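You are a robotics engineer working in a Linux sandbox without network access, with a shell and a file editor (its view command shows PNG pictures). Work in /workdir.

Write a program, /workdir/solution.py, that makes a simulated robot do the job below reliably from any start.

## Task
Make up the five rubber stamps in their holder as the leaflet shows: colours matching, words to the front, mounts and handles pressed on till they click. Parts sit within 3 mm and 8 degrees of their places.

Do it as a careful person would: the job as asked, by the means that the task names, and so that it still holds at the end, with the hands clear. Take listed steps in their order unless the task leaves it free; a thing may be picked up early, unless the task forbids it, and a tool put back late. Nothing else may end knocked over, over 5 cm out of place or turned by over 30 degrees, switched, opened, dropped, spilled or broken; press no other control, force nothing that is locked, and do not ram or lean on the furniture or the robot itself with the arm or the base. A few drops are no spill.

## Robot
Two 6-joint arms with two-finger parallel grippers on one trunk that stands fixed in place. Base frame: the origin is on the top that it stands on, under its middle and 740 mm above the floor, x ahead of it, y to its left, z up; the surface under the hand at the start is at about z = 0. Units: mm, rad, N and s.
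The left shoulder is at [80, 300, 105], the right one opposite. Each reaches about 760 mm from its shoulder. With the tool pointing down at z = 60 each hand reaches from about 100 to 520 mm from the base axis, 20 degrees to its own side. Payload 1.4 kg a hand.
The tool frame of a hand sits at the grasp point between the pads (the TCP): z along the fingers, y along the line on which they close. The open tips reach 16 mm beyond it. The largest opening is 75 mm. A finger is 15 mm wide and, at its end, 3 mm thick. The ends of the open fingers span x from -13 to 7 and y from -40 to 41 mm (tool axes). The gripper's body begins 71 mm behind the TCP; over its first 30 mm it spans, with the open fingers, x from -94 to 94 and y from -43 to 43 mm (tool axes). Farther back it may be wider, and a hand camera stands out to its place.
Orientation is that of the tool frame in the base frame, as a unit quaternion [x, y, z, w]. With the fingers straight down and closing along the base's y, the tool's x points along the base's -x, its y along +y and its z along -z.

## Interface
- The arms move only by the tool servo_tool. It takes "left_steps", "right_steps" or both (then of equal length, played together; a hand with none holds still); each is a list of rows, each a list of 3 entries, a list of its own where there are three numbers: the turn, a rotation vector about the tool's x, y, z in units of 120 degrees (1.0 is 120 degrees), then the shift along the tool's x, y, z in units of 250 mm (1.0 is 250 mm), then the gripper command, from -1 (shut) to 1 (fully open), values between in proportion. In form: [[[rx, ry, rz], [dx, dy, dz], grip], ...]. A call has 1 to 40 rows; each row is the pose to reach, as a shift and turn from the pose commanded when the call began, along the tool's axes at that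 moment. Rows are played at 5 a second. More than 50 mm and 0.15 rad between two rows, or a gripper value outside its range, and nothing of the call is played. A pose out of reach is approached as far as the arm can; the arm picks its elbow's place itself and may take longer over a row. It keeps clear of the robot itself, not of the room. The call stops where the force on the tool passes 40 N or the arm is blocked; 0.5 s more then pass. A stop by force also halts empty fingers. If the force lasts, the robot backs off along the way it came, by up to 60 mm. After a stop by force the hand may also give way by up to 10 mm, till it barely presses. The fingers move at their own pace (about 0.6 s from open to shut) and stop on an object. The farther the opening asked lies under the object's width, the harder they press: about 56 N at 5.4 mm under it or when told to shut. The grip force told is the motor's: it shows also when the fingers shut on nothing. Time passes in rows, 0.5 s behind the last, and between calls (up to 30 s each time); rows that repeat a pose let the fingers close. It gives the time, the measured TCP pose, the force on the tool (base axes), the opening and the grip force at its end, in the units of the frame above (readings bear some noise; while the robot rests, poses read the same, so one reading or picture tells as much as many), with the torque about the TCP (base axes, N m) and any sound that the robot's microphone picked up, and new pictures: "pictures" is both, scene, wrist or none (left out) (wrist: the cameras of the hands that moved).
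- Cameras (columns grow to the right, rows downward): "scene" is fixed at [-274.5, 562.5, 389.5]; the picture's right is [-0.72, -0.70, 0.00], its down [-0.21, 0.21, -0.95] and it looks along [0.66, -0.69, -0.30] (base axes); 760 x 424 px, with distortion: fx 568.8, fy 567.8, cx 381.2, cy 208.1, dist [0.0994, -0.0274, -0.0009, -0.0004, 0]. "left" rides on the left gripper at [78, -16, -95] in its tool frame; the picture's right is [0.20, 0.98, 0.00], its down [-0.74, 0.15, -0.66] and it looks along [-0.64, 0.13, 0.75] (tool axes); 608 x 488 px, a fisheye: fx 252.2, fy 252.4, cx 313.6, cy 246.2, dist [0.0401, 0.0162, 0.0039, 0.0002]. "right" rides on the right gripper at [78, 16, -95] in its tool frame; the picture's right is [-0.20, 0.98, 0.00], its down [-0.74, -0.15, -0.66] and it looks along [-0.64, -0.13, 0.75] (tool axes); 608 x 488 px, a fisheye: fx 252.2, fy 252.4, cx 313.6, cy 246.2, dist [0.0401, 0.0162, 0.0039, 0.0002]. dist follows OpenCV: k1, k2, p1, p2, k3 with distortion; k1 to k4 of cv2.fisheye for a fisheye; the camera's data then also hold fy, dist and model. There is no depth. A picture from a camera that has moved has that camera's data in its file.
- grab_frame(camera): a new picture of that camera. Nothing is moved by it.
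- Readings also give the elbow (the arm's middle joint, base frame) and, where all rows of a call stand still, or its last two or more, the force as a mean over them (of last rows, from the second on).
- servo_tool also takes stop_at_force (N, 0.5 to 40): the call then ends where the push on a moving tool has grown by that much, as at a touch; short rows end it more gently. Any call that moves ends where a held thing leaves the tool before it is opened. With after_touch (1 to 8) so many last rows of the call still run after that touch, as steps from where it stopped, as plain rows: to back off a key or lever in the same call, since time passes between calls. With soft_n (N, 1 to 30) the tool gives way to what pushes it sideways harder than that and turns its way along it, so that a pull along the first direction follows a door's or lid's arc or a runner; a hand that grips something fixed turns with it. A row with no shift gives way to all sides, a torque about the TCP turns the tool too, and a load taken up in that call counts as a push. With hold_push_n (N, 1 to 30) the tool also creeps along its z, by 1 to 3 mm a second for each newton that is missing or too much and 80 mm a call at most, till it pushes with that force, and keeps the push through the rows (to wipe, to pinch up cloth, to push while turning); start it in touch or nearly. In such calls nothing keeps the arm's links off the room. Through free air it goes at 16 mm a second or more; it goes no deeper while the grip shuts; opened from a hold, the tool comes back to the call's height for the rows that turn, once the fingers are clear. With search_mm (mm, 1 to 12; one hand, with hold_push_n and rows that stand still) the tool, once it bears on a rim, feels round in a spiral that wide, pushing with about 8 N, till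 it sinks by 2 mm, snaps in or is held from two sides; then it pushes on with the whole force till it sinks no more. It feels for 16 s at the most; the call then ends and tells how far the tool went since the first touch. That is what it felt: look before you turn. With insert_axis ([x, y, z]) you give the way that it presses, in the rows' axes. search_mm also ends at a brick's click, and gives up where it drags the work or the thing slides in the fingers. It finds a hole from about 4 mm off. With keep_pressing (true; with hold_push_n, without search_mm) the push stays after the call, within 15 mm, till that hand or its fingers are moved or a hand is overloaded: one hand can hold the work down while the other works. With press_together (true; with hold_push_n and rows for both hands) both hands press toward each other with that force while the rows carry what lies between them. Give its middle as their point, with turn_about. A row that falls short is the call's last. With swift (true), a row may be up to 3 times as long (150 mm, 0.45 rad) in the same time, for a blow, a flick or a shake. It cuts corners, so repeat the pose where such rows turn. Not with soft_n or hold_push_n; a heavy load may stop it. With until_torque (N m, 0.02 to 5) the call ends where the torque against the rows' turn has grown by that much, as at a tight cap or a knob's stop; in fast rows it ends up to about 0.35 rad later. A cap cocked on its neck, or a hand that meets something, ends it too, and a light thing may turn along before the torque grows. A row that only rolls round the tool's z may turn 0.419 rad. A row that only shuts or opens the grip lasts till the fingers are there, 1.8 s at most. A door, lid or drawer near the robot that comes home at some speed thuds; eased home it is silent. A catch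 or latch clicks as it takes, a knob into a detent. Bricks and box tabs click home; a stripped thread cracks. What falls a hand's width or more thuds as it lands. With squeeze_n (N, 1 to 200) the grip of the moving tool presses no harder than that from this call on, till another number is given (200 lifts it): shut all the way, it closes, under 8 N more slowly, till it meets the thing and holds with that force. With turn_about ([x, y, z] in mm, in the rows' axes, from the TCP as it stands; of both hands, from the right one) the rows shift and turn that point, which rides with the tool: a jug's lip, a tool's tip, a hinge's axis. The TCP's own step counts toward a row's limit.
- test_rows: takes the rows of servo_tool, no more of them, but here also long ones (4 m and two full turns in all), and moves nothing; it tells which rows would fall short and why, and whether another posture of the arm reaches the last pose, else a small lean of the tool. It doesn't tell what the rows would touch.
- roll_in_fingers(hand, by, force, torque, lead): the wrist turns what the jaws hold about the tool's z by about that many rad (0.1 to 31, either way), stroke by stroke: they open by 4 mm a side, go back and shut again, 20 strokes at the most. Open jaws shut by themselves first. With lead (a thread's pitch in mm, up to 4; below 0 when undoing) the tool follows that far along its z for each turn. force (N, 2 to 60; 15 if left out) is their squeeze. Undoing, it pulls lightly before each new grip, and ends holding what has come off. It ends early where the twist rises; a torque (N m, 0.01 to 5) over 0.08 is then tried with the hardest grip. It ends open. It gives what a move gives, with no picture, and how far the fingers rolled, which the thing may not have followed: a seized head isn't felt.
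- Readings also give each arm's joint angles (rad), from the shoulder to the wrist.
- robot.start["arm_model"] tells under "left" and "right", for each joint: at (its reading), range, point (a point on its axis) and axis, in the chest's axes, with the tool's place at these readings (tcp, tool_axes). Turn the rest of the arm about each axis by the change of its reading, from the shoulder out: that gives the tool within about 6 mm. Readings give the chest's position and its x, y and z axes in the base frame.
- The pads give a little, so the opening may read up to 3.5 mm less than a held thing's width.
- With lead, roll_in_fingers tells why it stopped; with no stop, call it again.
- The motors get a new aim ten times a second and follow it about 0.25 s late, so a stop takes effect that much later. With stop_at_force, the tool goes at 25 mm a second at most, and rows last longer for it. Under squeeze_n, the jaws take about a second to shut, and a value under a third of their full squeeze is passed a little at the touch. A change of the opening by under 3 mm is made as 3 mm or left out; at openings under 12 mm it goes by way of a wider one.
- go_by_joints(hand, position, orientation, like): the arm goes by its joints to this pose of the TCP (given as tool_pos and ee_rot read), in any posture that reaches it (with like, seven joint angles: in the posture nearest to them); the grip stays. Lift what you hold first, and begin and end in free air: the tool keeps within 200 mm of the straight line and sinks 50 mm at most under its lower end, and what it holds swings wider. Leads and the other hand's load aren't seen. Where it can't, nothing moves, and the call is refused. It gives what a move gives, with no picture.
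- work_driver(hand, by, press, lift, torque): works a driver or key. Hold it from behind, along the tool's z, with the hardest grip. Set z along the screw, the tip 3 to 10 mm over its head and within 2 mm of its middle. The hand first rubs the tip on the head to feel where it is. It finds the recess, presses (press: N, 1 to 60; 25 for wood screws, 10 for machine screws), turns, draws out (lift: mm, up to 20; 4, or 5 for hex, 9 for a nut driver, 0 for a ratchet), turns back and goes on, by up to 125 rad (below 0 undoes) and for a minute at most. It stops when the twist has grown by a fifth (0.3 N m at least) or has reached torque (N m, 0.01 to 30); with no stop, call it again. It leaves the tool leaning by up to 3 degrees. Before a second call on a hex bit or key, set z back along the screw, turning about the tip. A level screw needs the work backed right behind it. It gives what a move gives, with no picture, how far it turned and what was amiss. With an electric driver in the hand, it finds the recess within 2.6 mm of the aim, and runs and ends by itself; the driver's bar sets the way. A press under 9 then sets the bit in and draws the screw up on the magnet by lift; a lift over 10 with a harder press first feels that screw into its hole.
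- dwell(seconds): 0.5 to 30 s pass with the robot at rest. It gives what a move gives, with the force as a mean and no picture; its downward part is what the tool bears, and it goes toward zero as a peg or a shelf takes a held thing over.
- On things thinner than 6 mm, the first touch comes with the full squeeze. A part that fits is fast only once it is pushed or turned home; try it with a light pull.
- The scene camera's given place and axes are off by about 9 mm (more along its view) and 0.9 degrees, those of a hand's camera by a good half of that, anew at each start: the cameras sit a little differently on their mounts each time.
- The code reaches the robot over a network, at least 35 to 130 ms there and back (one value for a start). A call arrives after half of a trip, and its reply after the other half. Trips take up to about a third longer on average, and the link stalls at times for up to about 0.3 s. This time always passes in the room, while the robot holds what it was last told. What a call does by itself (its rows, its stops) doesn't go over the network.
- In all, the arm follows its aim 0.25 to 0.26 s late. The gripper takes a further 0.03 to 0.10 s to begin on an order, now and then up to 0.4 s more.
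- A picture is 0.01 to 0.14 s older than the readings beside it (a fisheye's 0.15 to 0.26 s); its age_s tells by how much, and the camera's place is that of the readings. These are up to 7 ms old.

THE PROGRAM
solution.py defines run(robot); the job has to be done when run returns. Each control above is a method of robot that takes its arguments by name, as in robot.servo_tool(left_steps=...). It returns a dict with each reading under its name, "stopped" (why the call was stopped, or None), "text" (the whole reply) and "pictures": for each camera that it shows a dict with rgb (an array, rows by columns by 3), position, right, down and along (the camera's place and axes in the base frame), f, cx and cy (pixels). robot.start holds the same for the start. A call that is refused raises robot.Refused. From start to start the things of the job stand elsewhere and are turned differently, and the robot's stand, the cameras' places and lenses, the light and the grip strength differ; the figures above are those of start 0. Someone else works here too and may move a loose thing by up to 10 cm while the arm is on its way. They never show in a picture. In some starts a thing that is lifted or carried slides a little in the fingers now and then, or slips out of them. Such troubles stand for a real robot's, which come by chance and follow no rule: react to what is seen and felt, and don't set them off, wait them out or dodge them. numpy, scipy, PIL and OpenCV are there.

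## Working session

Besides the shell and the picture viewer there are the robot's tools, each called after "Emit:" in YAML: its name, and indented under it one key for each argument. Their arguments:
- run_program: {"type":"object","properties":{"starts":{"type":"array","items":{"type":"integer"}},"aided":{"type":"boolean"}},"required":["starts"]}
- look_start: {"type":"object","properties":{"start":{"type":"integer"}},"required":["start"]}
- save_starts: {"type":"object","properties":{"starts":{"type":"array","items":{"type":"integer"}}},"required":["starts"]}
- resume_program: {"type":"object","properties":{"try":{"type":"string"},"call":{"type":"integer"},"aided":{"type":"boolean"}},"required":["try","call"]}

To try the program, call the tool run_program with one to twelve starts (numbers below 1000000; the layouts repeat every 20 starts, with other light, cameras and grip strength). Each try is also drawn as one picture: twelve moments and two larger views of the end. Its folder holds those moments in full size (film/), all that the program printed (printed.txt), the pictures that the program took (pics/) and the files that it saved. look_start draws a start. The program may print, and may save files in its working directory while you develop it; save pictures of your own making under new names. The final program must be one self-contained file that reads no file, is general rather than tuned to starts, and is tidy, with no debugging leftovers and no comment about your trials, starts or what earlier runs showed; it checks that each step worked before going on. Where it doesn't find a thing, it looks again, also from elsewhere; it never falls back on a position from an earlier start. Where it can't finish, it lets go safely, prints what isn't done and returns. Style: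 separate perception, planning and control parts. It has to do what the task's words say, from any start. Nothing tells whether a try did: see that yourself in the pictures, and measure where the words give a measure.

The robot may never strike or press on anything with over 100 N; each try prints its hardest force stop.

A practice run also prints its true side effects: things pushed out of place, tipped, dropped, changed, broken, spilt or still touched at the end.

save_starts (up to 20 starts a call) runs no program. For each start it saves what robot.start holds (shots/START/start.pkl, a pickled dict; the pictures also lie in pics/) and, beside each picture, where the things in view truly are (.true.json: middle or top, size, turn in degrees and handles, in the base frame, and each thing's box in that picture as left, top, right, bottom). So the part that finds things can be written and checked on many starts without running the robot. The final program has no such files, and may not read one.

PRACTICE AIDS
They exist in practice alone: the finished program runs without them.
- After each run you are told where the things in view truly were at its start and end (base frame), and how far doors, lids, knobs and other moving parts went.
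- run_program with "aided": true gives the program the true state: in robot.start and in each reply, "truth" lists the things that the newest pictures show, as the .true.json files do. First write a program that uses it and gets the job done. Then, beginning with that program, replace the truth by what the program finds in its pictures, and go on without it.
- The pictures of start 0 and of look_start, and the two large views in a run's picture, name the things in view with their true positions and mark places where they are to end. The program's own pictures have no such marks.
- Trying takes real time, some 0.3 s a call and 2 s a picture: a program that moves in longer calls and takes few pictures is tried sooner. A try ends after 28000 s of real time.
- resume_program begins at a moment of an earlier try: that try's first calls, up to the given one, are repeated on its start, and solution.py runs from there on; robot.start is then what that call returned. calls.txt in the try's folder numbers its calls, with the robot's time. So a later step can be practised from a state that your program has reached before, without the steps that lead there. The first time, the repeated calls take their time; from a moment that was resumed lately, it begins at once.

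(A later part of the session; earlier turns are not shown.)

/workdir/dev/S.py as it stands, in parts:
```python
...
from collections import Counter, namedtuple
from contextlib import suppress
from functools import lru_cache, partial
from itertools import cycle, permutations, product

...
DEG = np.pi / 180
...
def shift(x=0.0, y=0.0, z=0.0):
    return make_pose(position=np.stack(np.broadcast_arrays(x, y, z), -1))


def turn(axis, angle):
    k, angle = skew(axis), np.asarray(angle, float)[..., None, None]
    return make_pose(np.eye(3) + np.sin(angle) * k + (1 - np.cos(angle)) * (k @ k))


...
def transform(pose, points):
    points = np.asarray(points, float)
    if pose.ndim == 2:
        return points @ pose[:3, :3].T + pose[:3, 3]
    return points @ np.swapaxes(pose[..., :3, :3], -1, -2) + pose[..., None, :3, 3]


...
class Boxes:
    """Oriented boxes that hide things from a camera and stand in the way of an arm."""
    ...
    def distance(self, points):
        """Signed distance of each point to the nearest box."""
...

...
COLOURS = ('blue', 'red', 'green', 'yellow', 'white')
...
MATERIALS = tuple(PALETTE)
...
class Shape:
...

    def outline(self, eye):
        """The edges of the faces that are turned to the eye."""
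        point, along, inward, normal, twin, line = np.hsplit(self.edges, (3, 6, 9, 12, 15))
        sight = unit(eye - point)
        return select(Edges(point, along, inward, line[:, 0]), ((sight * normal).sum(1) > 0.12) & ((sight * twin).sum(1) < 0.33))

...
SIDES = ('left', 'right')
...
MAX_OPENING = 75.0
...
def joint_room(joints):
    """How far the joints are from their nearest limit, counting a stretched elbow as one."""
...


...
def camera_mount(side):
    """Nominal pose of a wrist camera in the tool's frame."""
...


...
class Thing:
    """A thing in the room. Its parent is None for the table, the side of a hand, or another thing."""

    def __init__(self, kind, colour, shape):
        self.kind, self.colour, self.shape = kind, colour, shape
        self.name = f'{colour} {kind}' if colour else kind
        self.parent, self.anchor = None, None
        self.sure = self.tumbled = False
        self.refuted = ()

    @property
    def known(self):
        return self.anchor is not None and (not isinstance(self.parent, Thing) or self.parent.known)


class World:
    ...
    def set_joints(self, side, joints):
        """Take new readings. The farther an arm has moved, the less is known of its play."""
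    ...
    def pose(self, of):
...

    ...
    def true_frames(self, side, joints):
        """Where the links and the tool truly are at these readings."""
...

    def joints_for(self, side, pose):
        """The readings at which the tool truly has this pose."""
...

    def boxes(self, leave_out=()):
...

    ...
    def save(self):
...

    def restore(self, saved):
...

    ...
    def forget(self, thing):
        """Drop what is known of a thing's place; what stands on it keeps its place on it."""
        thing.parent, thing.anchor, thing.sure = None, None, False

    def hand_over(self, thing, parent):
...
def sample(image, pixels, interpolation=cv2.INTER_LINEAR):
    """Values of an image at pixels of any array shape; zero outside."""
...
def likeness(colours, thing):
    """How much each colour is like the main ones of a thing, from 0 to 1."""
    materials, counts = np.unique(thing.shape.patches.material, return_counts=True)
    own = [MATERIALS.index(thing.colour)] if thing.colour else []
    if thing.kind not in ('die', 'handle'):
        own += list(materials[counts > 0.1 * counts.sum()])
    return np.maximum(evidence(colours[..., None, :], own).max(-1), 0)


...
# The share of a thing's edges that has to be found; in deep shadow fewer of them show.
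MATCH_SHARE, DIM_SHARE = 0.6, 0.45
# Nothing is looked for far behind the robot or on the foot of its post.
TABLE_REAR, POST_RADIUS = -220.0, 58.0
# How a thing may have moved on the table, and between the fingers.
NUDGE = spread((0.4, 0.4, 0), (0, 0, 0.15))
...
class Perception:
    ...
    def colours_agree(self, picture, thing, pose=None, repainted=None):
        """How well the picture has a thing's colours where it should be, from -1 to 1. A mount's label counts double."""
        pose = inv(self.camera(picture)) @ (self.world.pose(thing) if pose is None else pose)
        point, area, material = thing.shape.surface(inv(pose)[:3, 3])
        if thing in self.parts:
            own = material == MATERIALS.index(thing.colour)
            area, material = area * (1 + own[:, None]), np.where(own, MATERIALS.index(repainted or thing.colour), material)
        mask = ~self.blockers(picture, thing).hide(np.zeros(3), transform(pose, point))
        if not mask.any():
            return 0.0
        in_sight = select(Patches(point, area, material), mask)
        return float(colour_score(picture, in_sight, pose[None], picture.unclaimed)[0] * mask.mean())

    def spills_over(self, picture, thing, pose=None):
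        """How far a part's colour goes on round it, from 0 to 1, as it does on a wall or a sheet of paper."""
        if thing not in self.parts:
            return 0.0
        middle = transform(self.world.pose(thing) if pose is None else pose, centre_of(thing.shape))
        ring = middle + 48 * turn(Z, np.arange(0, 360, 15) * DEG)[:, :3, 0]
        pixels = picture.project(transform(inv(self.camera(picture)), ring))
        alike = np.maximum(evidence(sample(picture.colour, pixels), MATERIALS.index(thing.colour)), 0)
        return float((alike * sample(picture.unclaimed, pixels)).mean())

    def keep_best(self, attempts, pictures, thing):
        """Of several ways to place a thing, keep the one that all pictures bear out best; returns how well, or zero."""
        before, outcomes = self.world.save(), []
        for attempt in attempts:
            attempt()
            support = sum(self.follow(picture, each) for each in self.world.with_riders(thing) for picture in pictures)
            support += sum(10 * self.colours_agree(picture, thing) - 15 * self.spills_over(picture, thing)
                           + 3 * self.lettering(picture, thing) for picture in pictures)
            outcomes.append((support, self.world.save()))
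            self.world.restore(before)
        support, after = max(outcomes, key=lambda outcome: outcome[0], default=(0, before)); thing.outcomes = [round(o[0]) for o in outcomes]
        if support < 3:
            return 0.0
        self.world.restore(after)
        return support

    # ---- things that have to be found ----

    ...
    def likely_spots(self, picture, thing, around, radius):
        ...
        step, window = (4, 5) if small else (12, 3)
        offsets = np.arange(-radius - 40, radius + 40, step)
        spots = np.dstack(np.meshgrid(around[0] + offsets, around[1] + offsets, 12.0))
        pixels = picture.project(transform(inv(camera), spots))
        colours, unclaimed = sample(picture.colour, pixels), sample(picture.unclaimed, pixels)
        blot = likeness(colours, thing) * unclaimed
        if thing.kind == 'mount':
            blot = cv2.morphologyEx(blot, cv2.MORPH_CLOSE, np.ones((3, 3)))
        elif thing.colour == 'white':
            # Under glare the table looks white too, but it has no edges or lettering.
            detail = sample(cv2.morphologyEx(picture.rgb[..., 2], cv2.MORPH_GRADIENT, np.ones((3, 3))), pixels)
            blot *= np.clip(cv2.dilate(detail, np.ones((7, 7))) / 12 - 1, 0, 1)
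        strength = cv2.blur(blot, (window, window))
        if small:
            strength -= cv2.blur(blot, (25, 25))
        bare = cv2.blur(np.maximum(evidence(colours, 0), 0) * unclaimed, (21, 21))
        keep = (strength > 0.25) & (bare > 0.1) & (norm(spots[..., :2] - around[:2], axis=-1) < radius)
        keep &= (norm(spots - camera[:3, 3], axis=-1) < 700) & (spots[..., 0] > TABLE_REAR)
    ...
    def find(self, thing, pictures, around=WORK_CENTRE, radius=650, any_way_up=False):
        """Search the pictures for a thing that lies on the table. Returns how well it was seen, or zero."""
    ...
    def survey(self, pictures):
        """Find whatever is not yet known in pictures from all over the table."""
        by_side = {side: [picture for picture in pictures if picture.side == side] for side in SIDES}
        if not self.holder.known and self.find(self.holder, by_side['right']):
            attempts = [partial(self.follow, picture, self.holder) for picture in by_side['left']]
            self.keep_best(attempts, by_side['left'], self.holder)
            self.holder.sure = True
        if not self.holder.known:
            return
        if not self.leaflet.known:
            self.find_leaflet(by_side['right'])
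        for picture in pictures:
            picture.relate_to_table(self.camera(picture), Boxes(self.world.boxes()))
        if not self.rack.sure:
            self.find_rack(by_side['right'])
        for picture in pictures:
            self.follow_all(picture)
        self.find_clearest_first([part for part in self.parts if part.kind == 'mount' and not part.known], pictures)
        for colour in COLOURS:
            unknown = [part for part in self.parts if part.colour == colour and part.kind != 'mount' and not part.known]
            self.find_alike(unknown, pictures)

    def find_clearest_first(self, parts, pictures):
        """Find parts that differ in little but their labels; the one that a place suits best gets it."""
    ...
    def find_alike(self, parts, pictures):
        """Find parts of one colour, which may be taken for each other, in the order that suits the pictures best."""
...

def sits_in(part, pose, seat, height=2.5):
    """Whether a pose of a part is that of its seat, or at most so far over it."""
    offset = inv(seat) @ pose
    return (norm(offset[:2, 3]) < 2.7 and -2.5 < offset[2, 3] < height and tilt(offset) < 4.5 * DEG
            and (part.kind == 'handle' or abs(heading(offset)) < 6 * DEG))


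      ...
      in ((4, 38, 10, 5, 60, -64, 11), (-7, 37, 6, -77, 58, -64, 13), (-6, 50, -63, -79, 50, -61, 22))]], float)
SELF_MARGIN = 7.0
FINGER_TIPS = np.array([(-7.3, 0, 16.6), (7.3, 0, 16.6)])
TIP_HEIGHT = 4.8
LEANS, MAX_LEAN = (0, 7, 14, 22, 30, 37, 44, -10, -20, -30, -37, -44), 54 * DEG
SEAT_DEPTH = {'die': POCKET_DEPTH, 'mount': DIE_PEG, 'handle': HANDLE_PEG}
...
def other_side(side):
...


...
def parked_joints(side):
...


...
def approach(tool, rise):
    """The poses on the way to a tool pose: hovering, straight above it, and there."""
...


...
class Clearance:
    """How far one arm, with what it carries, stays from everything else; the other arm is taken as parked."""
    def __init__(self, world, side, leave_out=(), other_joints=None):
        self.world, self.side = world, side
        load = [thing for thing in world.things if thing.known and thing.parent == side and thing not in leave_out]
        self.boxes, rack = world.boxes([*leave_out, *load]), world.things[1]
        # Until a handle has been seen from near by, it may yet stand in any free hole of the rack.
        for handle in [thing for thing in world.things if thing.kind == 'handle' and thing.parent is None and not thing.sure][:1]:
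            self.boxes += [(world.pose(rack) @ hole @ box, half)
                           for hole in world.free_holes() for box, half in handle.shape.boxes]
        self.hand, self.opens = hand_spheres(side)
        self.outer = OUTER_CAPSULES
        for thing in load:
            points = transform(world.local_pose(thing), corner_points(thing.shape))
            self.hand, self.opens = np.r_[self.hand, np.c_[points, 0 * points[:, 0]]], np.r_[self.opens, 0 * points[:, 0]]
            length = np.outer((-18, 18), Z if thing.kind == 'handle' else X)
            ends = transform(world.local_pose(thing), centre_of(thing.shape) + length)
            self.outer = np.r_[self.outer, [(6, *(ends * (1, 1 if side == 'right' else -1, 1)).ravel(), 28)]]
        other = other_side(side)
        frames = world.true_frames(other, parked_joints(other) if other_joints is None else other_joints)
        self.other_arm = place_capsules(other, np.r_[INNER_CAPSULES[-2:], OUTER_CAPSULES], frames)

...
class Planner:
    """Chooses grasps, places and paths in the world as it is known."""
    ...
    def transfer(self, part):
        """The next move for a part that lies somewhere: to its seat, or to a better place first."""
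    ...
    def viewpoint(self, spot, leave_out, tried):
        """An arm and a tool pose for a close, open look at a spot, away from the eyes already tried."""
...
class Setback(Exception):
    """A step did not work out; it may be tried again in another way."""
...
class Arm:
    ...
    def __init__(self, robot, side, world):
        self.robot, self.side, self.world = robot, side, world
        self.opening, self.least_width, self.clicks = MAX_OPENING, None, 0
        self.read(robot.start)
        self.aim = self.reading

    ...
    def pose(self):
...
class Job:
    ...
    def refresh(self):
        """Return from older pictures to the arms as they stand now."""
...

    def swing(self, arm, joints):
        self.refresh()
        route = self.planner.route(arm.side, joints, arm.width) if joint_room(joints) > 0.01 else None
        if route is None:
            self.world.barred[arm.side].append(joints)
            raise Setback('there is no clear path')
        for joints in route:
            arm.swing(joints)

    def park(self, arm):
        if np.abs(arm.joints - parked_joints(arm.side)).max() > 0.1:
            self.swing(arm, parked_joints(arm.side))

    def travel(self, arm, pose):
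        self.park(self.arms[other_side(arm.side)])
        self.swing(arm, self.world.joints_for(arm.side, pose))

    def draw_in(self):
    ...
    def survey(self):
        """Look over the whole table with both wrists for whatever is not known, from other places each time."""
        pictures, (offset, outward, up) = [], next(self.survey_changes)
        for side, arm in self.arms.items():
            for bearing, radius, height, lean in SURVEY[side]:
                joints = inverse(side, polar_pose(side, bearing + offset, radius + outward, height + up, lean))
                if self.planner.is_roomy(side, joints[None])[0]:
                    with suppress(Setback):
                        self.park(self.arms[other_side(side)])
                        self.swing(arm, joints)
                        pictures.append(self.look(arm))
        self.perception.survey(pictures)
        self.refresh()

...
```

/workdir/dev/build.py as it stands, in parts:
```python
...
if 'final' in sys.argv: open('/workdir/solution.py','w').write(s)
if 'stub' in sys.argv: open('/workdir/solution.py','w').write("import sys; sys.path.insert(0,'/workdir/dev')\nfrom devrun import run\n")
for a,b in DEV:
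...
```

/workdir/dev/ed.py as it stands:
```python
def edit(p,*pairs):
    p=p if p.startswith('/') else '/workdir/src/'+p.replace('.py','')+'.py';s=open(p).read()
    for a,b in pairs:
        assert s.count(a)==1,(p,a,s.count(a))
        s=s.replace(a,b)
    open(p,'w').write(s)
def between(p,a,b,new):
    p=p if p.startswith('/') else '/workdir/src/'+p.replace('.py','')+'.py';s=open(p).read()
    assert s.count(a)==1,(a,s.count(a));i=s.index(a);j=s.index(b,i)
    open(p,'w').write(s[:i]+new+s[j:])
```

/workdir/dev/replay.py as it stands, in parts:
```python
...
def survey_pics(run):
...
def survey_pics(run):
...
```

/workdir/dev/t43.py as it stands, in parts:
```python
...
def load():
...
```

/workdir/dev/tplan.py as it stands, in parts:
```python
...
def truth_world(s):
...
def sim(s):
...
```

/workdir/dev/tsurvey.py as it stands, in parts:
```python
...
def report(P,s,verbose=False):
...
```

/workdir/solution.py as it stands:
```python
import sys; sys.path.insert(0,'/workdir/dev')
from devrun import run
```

```bash
cd /workdir; cat > /tmp/e1.py <<'E'
import sys; sys.path.insert(0,'/workdir/dev')
from ed import edit
edit('a_geometry',("from contextlib import suppress\n","from contextlib import suppress\nfrom copy import copy\n"))
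edit('b_shapes',
("    def outline(self, eye):\n        \"\"\"The edges of the faces",
'''    def repainted(self, old, new):
        twin, material = copy(self), self.patches.material
        twin.patches = self.patches._replace(material=np.where(material == MATERIALS.index(old), MATERIALS.index(new), material))
        return twin

    def outline(self, eye):
        """The edges of the faces'''))
edit('d_world',
("        self.kind, self.colour, self.shape = kind, colour, shape\n",
 "        self.kind, self.colour, self.shape = kind, colour, shape\n        self.paint, self.support = colour, 0.0\n"),
('''    """A thing in the room. Its parent is None for the table, the side of a hand, or another thing."""
''','''    """A thing in the room. Its parent is None for the table, the side of a hand, or another thing.

    `paint` is the colour that it is expected to show, `support` how well it was seen when it was found.
    """
'''),
("        thing.parent, thing.anchor, thing.sure = None, None, False\n","        thing.parent, thing.anchor, thing.sure, thing.support = None, None, False, 0.0\n"))
edit('e_vision',("own = [MATERIALS.index(thing.colour)] if thing.colour else []","own = [MATERIALS.index(thing.paint)] if thing.paint else []"))
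edit('f_perception',
("            own = material == MATERIALS.index(thing.colour)\n","            own = material == MATERIALS.index(thing.paint)\n"),
("repainted or thing.colour)","repainted or thing.paint)"),
("sample(picture.colour, pixels), MATERIALS.index(thing.colour)), 0)","sample(picture.colour, pixels), MATERIALS.index(thing.paint)), 0)"),
("        elif thing.colour == 'white':\n","        elif thing.paint == 'white':\n"),
("        self.world.restore(after)\n        return support\n","        self.world.restore(after)\n        thing.support = support\n        return support\n"),
("MATCH_SHARE, DIM_SHARE = 0.6, 0.45\n","MATCH_SHARE, DIM_SHARE = 0.6, 0.45\n# With less support than this from a look over the table, a find may be a mistake.\nFIRM_SUPPORT = 40.0\n"),
("""        self.find_clearest_first([part for part in self.parts if part.kind == 'mount' and not part.known], pictures)
        for colour in COLOURS:
            unknown = [part for part in self.parts if part.colour == colour and part.kind != 'mount' and not part.known]
            self.find_alike(unknown, pictures)
""","""        sought = [part for part in self.parts if not part.known]
        self.find_clearest_first([part for part in sought if part.kind == 'mount'], pictures)
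        for colour in COLOURS:
            self.find_alike([part for part in sought if part.colour == colour and part.kind != 'mount'], pictures)
        for part in sought:
            if part.support < FIRM_SUPPORT and part.colour != 'white':
                self.find_washed_out(part, pictures)
"""),
("""

def sits_in(""",'''
    def find_washed_out(self, part, pictures):
        """A part that mirrors a window or a lamp looks white; take it to be such a thing if that is seen better."""
        before, shape, support = self.world.save(), part.shape, part.support
        self.world.forget(part)
        part.paint, part.shape = 'white', shape.repainted(part.colour, 'white')
        if self.find(part, pictures, any_way_up=part.tumbled) > max(support, FIRM_SUPPORT / 2):
            part.paint, part.shape = part.colour, shape
        else:
            self.world.restore(before)


def sits_in('''))
edit('g_planning',
("SELF_MARGIN = 7.0\n","SELF_MARGIN = 7.0\n# An arm that reaches round behind the post hardly gets out again.\nBEHIND_POST = (shift(-340), np.array([300.0, 25, 600]))\n"),
("world.boxes([*leave_out, *load]), world.things[1]","[*world.boxes([*leave_out, *load]), BEHIND_POST], world.things[1]"))
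edit('h_control',
("        self.opening, self.least_width, self.clicks = MAX_OPENING, None, 0\n","        self.opening, self.least_width, self.clicks, self.trail = MAX_OPENING, None, 0, []\n"))
edit('i_job',
("""    def swing(self, arm, joints):
        self.refresh()
        route = self.planner.route(arm.side, joints, arm.width) if joint_room(joints) > 0.01 else None
        if route is None:
            self.world.barred[arm.side].append(joints)
            raise Setback('there is no clear path')
        for joints in route:
            arm.swing(joints)

    def park(self, arm):
        if np.abs(arm.joints - parked_joints(arm.side)).max() > 0.1:
            self.swing(arm, parked_joints(arm.side))

    def travel(self, arm, pose):
        self.park(self.arms[other_side(arm.side)])
        self.swing(arm, self.world.joints_for(arm.side, pose))
""",'''    def follow_route(self, arm, joints):
        """Go to these readings if a clear path leads there; returns whether one does."""
        self.refresh()
        route = self.planner.route(arm.side, joints, arm.width) if joint_room(joints) > 0.01 else None
        for via in () if route is None else route:
            arm.trail.append(arm.joints)
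            arm.swing(via)
        return route is not None

    def park(self, arm):
        """Take an arm out of the way. An empty hand that is cornered backs out along the way it came."""
        parked = parked_joints(arm.side)
        while np.abs(arm.joints - parked).max() > 0.1 and not self.follow_route(arm, parked):
            if not arm.trail or arm.least_width is not None:
                raise Setback('there is no clear path')
            arm.swing(arm.trail.pop())
        arm.trail.clear()

    def swing(self, arm, joints):
        """Go to these readings with the other arm out of the way, by way of the parked pose if need be."""
        self.park(self.arms[other_side(arm.side)])
        if not self.follow_route(arm, joints):
            self.park(arm)
            if not self.follow_route(arm, joints):
                self.world.barred[arm.side].append(joints)
                raise Setback('there is no clear path')

    def travel(self, arm, pose):
        self.swing(arm, self.world.joints_for(arm.side, pose))
'''),
("                        self.park(self.arms[other_side(side)])\n                        self.swing(arm, joints)\n","                        self.swing(arm, joints)\n"))
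E
python /tmp/e1.py; python dev/build.py; grep -n "barred" src/*.py
```

```text
src/d_world.py:59:        self.barred = {side: [] for side in SIDES}
src/g_planning.py:142:        own += [100 * norm((joints - barred) * (1, 1, 1, 0.5, 0.5, 0.2), axis=1) - 12 for barred in self.world.barred[self.side]]
src/h_control.py:69:            self.world.barred[self.side].append(inverse(self.side, poses[int(short[1]) - 1]))
src/i_job.py:65:                self.world.barred[arm.side].append(joints)
```

```bash
cd /workdir; cat > /tmp/e2.py <<'E'
import sys; sys.path.insert(0,'/workdir/dev')
from ed import edit
edit('a_geometry',("from collections import Counter, namedtuple","from collections import Counter, deque, namedtuple"))
edit('h_control',
("        self.opening, self.least_width, self.clicks, self.trail = MAX_OPENING, None, 0, []\n","        self.opening, self.least_width, self.clicks = MAX_OPENING, None, 0\n        self.trail = deque(maxlen=4)\n"))
edit('i_job',
("""        if not self.follow_route(arm, joints):
            self.park(arm)
            if not self.follow_route(arm, joints):
                self.world.barred[arm.side].append(joints)
                raise Setback('there is no clear path')
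""","""        if self.follow_route(arm, joints):
            return
        with suppress(Setback):
            self.park(arm)
        if not self.follow_route(arm, joints):
            self.world.barred[arm.side].append(joints)
            raise Setback('there is no clear path')
"""),
("""        setbacks = 0
        for _ in range(12):""","""        setbacks, self.world.barred = 0, {side: [] for side in SIDES}
        for _ in range(12):"""))
E
python /tmp/e2.py; python dev/build.py; cd dev; cat > t84.py <<'E'
from replay import *
from tsurvey import report
for run in sys.argv[1:]:
    t0=time.time();w,P,by,pics=survey_pics(run);fw=P.find_washed_out;log=[]
    def f(part,pics): s=part.support;fw(part,pics);log.append('WASH %s %.0f>%.0f'%(part.name,s,part.support))
    P.find_washed_out=f
    P.survey(pics);print(run,'%.0fs'%(time.time()-t0),re.sub(r'leaflet [^;]*;?|\[[^]]*\] ','',report(P,int(run.split('start')[1]))),log,'min',sorted((round(t.support),t.kind[0]+t.colour[0]) for t in P.parts if t.parent is None)[:2],flush=True)
E
OMP_NUM_THREADS=1 python t84.py 030_start106 031_start106; OMP_NUM_THREADS=1 python -u tplan.py 13 19 1 12 15 16 18 2
```

```text
030_start106 83s  blue die d6 a-0; green die d5 a1; green mount d6 a0 ['WASH blue die 0>105'] min [(80, 'mb'), (105, 'db')]
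031_start106 80s  blue die d7 a1; green mount d6 a0 ['WASH blue die 0>108'] min [(84, 'mb'), (108, 'db')]
13 31s 51 dr:L16(30/30)R0 dy:NOROUTE1 NOROUTE2 L16(30/30)R0 dw:L7R0 mr:R5(22/22) my:R1
19 24s 48 db:R4 dy:L5 mb:R9(30/30) mr:R7(20/20) hg:R27(22/22)R15(44/37)
1 20s 41 db:R22(30/30)R0 dg:R1 dw:L7R0 mb:R5(22/22) mr:R12(37/37)R0 mw:R3 hr:R1 hg:R1
12 13s 37 db:R3 dg:R5 dw:R3 mb:R5 mr:R12(30/30)R0 mw:R2 hb:R1 hr:R1 hg:R1 hy:R1 hw:R1
15 24s 48 db:L3 dr:R1 dg:R1 dy:R5R0 dw:L17(30/30)R0 mb:R12(30/30)R0 mr:R15(44/44)R0 my:R8(22/22)R0 mw:R2 hg:R1 hw:R1
16 20s 45 dg:L7R0 dw:? mb:R6(20/20) mr:R29(44/44)R0 my:R3 mw:? hg:R1 hw:R2
18 15s 38 db:? dy:R2 dw:R4 mb:? mr:R5(22/22) my:R5R0 hb:R5(22/22) hw:R1
2 21s 45 db:R1 dr:R1 dy:L7R0 dw:R2 mb:R8(22/22)R0 mr:R9(22/22) my:R2 mw:R2
```

```bash
cd /workdir/dev; cat > t85.py <<'E'
from tplan import *
w,T=truth_world(13);pl=Planner(w);t=T['yellow die'];print(w.pose(t)[:3,3]);tf=pl.transfer(t);P=w.pose(t)@tf.hold;q=w.joints_for('left',approach(P,PICK_RISE)[0]);print(q/DEG,P)
c=Clearance(w,'left');print(c.at(q[None],75))
fr=w.true_frames('left',q);hand=c.hand[:,:3]+Y*(c.opens*75)[:,None];p=transform(fr[6],hand);print(p[:,1].min(),p[p[:,1].argmin()])
print(pl.route('left',q,75))
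S.BEHIND_POST=(shift(-3400),S.BEHIND_POST[1]);print(pl.route('left',q,75))
E
python t85.py
```

```text
[  14. -161.    0.]
[-100.04   27.77   87.38   41.01   71.24  -36.05] [[  -0.43    0.87    0.25   14.75]
 [   0.75    0.5    -0.43 -162.3 ]
 [  -0.5     0.     -0.87   22.03]
 [   0.      0.      0.      1.  ]]
(array([2.67]), array([11.56]), array([41.47]))
-228.07308546379983 [ -14.83 -228.07  146.98]
None
[[-0.83 -0.07  1.38  1.44  1.41 -0.31]
 [-0.83  0.1   1.21  1.44  1.41 -0.31]
 [-1.75  0.28  1.85  0.33  1.24 -0.63]
 [-1.75  0.48  1.53  0.72  1.24 -0.63]]
```

```bash
cd /workdir; python - <<'E'
import sys; sys.path.insert(0,'/workdir/dev')
from ed import edit
edit('g_planning',("BEHIND_POST = (shift(-340), np.array([300.0, 25, 600]))","BEHIND_POST = (turn(Y, -20 * DEG) @ shift(-320), np.array([300.0, 25, 900]))"))
E
python dev/build.py; cd dev; OMP_NUM_THREADS=1 python -u tplan.py 13 0 3 4 5 6 7 8 9 10 11 14 17 19 1 15 16 18 2 12 | grep -c . ; OMP_NUM_THREADS=1 python -u tplan.py 13; cat > t86.py <<'E'
from replay import *
w,P,by=restore(pickle.load(open('/tmp/w106.pkl','rb')));pl=Planner(w);w.set_joints('right',parked_joints('right'))
for spot in ((-153,-25,5),(-47,-96,5),(-85,164,5),(14,-161,5)):
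    tried=[]
    for k in range(4):
        c=pl.viewpoint(np.array(spot,float),[by['blue die']],tried)
        if c is None: print(spot,None);break
        q=w.joints_for(*c);tried.append((c[1]@camera_mount(c[0]))[:3,3]);r=pl.route(c[0],q,75);print(spot,c[0],c[1][:3,3].round(),(q/DEG).round(),None if r is None else len(r))
E
python t86.py
```

```text
20
13 29s 52 dr:L16(30/30)R0 dy:NOROUTE2 L16(30/30)R0 dw:L7R0 mr:R5(22/22) my:R1
(-153, -25, 5) right [ -52. -129.  180.] [126. -26. 113.  61.  90.  -1.] 1
(-153, -25, 5) left [-42. 114. 146.] [-114.  -43.  132.   52.   99.    5.] 1
(-153, -25, 5) right [ -32. -155.  146.] [125. -47. 133.  50.  89.  -2.] 1
(-153, -25, 5) left [-42. 114. 146.] [-114.  -43.  132.   52.   99.    5.] 1
(-47, -96, 5) right [ -33. -117.   72.] [127. -24. 135.  43. 110.  41.] 2
(-47, -96, 5) right [  -6. -139.  152.] [116. -22. 114.  69.  91.  -1.] 1
(-47, -96, 5) left [   3. -108.   98.] [-91.  28.  76.  75. 122.  81.] 1
(-47, -96, 5) right [ -73. -149.  152.] [133. -12. 107.  79. 105.  86.] 2
(-85, 164, 5) left [-97. 146.  73.] [-140.   -4.  120.   65.   94.   29.] 2
(-85, 164, 5) left [-71. 172.  75.] [-133.  -23.  133.   66.   81.  -68.] 1
(-85, 164, 5) right [-49. 157.  67.] [ 99.  26.  88.  28.  65. -35.] 1
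(-85, 164, 5) left [-16. 158.  86.] [-88. -36. 140.  71. 134.  79.] 1
(14, -161, 5) right [  25. -149.   75.] [109. -27. 135.  56.  83. -33.] 1
(14, -161, 5) right [  30. -165.  111.] [100. -20. 123.  72.  91.  28.] 1
(14, -161, 5) left [  35. -114.   98.] [-91.  14.  96.  43.  96.   2.] 1
(14, -161, 5) right [  34. -145.  162.] [118. -19. 111.  83.  91. -59.] 1
```

```bash
cd /workdir/dev; cat > t87.py <<'E'
from tplan import *
S.BEHIND_POST=(shift(-3400),S.BEHIND_POST[1])
for s in map(int,sys.argv[1:]): sim(s)
E
OMP_NUM_THREADS=1 python t87.py 13; cat > t88.py <<'E'
from tplan import *
w,T=truth_world(13);pl=Planner(w);t=T['yellow die'];tf=pl.transfer(t);P=w.pose(t)@tf.hold;q=w.joints_for('left',approach(P,PICK_RISE)[0])
r=pl.route('left',q,75);print(r/DEG)
c=Clearance(w,'left');b=Boxes([BEHIND_POST])
for a,e in zip([parked_joints('left'),*r],r):
    j=np.linspace(a,e,8);fr=w.true_frames('left',j);print([(b.distance(transform(fr[i],s[:,:3]))-s[:,3]).min().round() for i,s in LINK_SPHERES.items()],*c.at(j,75)[:2])
E
python t88.py
```

```text
13 31s 55 dr:L16(30/30)R0 dy:L11(30/30) dw:L7R0 mr:R5(22/22) my:R1
[[   5.    -31.33   90.12   84.21   90.      0.  ]
 [-100.04   27.77   87.38   41.01   71.24  -36.05]]
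[np.float64(229.0), np.float64(369.0), np.float64(383.0)] [ 2.99  3.68  5.01  6.96  9.52 12.68 16.43 20.75] [55.64 55.43 55.14 54.77 54.31 53.78 53.16 52.46]
[np.float64(92.0), np.float64(79.0), np.float64(70.0)] [ 20.75  16.4   19.26  58.24 116.8   76.88  73.62   2.67] [52.46 52.36 52.25 52.15 52.04 51.93 17.95 11.56]
```

```bash
cd /workdir/dev; cat >> t88.py <<'E'
for j in (parked_joints('left'),q):
    fr=w.true_frames('left',j[None]);hand=c.hand[:,:3]+Y*(c.opens*75)[:,None];p=transform(fr[6],hand)[0];d=b.distance(p)-c.hand[:,3];print(d.min(),p[d.argmin()],c.hand[d.argmin()])
    for t in w.things:
        if t.known:
            bb=Boxes([(w.pose(t)@x,h) for x,h in t.shape.boxes]);d=bb.distance(p)-c.hand[:,3]
            dl=min((bb.distance(transform(fr[i],s[:,:3]))-s[:,3]).min() for i,s in LINK_SPHERES.items())
            if min(d.min(),dl)<25: print(' ',t.name,d.min(),dl)
E
python t88.py
```

```text
[[   5.    -31.33   90.12   84.21   90.      0.  ]
 [-100.04   27.77   87.38   41.01   71.24  -36.05]]
[np.float64(229.0), np.float64(369.0), np.float64(383.0)] [ 2.99  3.68  5.01  6.96  9.52 12.68 16.43 20.75] [55.64 55.43 55.14 54.77 54.31 53.78 53.16 52.46]
[np.float64(92.0), np.float64(79.0), np.float64(70.0)] [ 20.75  16.4   19.26  58.24 116.8   76.88  73.62   2.67] [52.46 52.36 52.25 52.15 52.04 51.93 17.95 11.56]
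317.7224666279794 [112.5  288.33 264.6 ] [  84.   -16.2 -106.    23. ]
  leaflet 2.985032214040814 11.202800032816185
2.6743741577993063 [-68.4  -50.67 107.48] [  84.   -16.2 -106.    23. ]
```

```bash
cd /workdir; sed -i 's/@ shift(-320), np.array/@ shift(-410), np.array/' src/g_planning.py; python dev/build.py; cd dev; export OMP_NUM_THREADS=1; python -u tplan.py 13 1 9 10 11 19 | cut -d' ' -f1,3- > /tmp/a.txt; python -u t87.py 13 1 9 10 11 19 | cut -d' ' -f1,3- > /tmp/b.txt; diff /tmp/a.txt /tmp/b.txt; cat /tmp/a.txt; python t86.py | head -8
```

```text
13 55 dr:L16(30/30)R0 dy:L11(30/30) dw:L7R0 mr:R5(22/22) my:R1
1 41 db:R22(30/30)R0 dg:R1 dw:L7R0 mb:R5(22/22) mr:R12(37/37)R0 mw:R3 hr:R1 hg:R1
9 43 dg:R5(22/22) dy:L7R0 mb:R2 mr:R2
10 46 db:L2 dr:L7R0 dg:L7(22/22) dy:L10(22/22)R0 dw:R1 hb:R1 hr:R2 hy:R1 hw:R1
11 42 dg:L7R0 dy:L7R0 dw:R5 mr:R2 mg:R6(20/20) hr:R1
19 48 db:R4 dy:L5 mb:R9(30/30) mr:R7(20/20) hg:R27(22/22)R15(44/37)
(-153, -25, 5) right [ -52. -129.  180.] [126. -26. 113.  61.  90.  -1.] 1
(-153, -25, 5) left [-42. 114. 146.] [-114.  -43.  132.   52.   99.    5.] 1
(-153, -25, 5) right [ -32. -155.  146.] [125. -47. 133.  50.  89.  -2.] 1
(-153, -25, 5) left [-42. 114. 146.] [-114.  -43.  132.   52.   99.    5.] 1
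(-47, -96, 5) right [ -33. -117.   72.] [127. -24. 135.  43. 110.  41.] 2
(-47, -96, 5) right [  -6. -139.  152.] [116. -22. 114.  69.  91.  -1.] 1
(-47, -96, 5) left [   3. -108.   98.] [-91.  28.  76.  75. 122.  81.] 1
(-47, -96, 5) right [ -73. -149.  152.] [133. -12. 107.  79. 105.  86.] 2
```

```bash
cd /workdir; python dev/build.py stub; df -h . | tail -1; ls runs | tail -60 | tr '\n' ' '; cd dev; OMP_NUM_THREADS=1 python t84.py 030_start104 030_start108 030_start101 029_start73 029_start94 029_start95 | cut -c1-250
```

```text
/dev/vda        252G   11G   71G  13% /
021_start19 021_start8 022_start0 022_start1 023_start10 023_start12 023_start13 023_start15 023_start16 023_start17 023_start2 023_start3 023_start4 023_start5 023_start6 023_start9 024_start42 024_start44 024_start46 024_start49 024_start51 024_start53 024_start54 024_start57 025_start60 025_start61 026_start63 026_start65 026_start66 026_start67 026_start68 026_start70 026_start71 026_start72 027_start75 027_start78 027_start83 027_start84 027_start86 027_start87 027_start89 027_start93 028_start7 029_start107 029_start73 029_start80 029_start94 029_start95 029_start96 029_start97 029_start99 030_start101 030_start102 030_start103 030_start104 030_start105 030_start106 030_start108 030_start109 031_start106 030_start104 69s  blue die d9 a-1; green die d8 a-1; yellow die d8 a-0; red mount d5 a1; white mount d7 a-0 [] min [(132, 'db'), (162, 'dy')]
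030_start108 75s  red die d6 a1 [] min [(112, 'dw'), (125, 'mb')]
030_start101 71s  blue mount d5 a2; red mount d5 a-0; white mount d6 a1 [] min [(136, 'dw'), (143, 'db')]
029_start73 81s  white die MISSING [-3, -22, -21, -18] [] min [(0, 'dw'), (69, 'dy')]
029_start94 98s holder d12 a-0; rack d13 a-0;  red die d9 a-0; green die d10 a-1; white die d10 a0; blue mount d11 a-1; red mount d14 a-1; green mount d13 a0; yellow mount d13 a0; white mount d13 a2; blue handle  d13 a0; red handle d11 a0; green hand
029_start95 82s holder d5 a-0;  yellow die d6 a1; red mount d5 a-0; green mount d6 a-0; white mount d9 a2 [] min [(10, 'dw'), (95, 'dr')]
```

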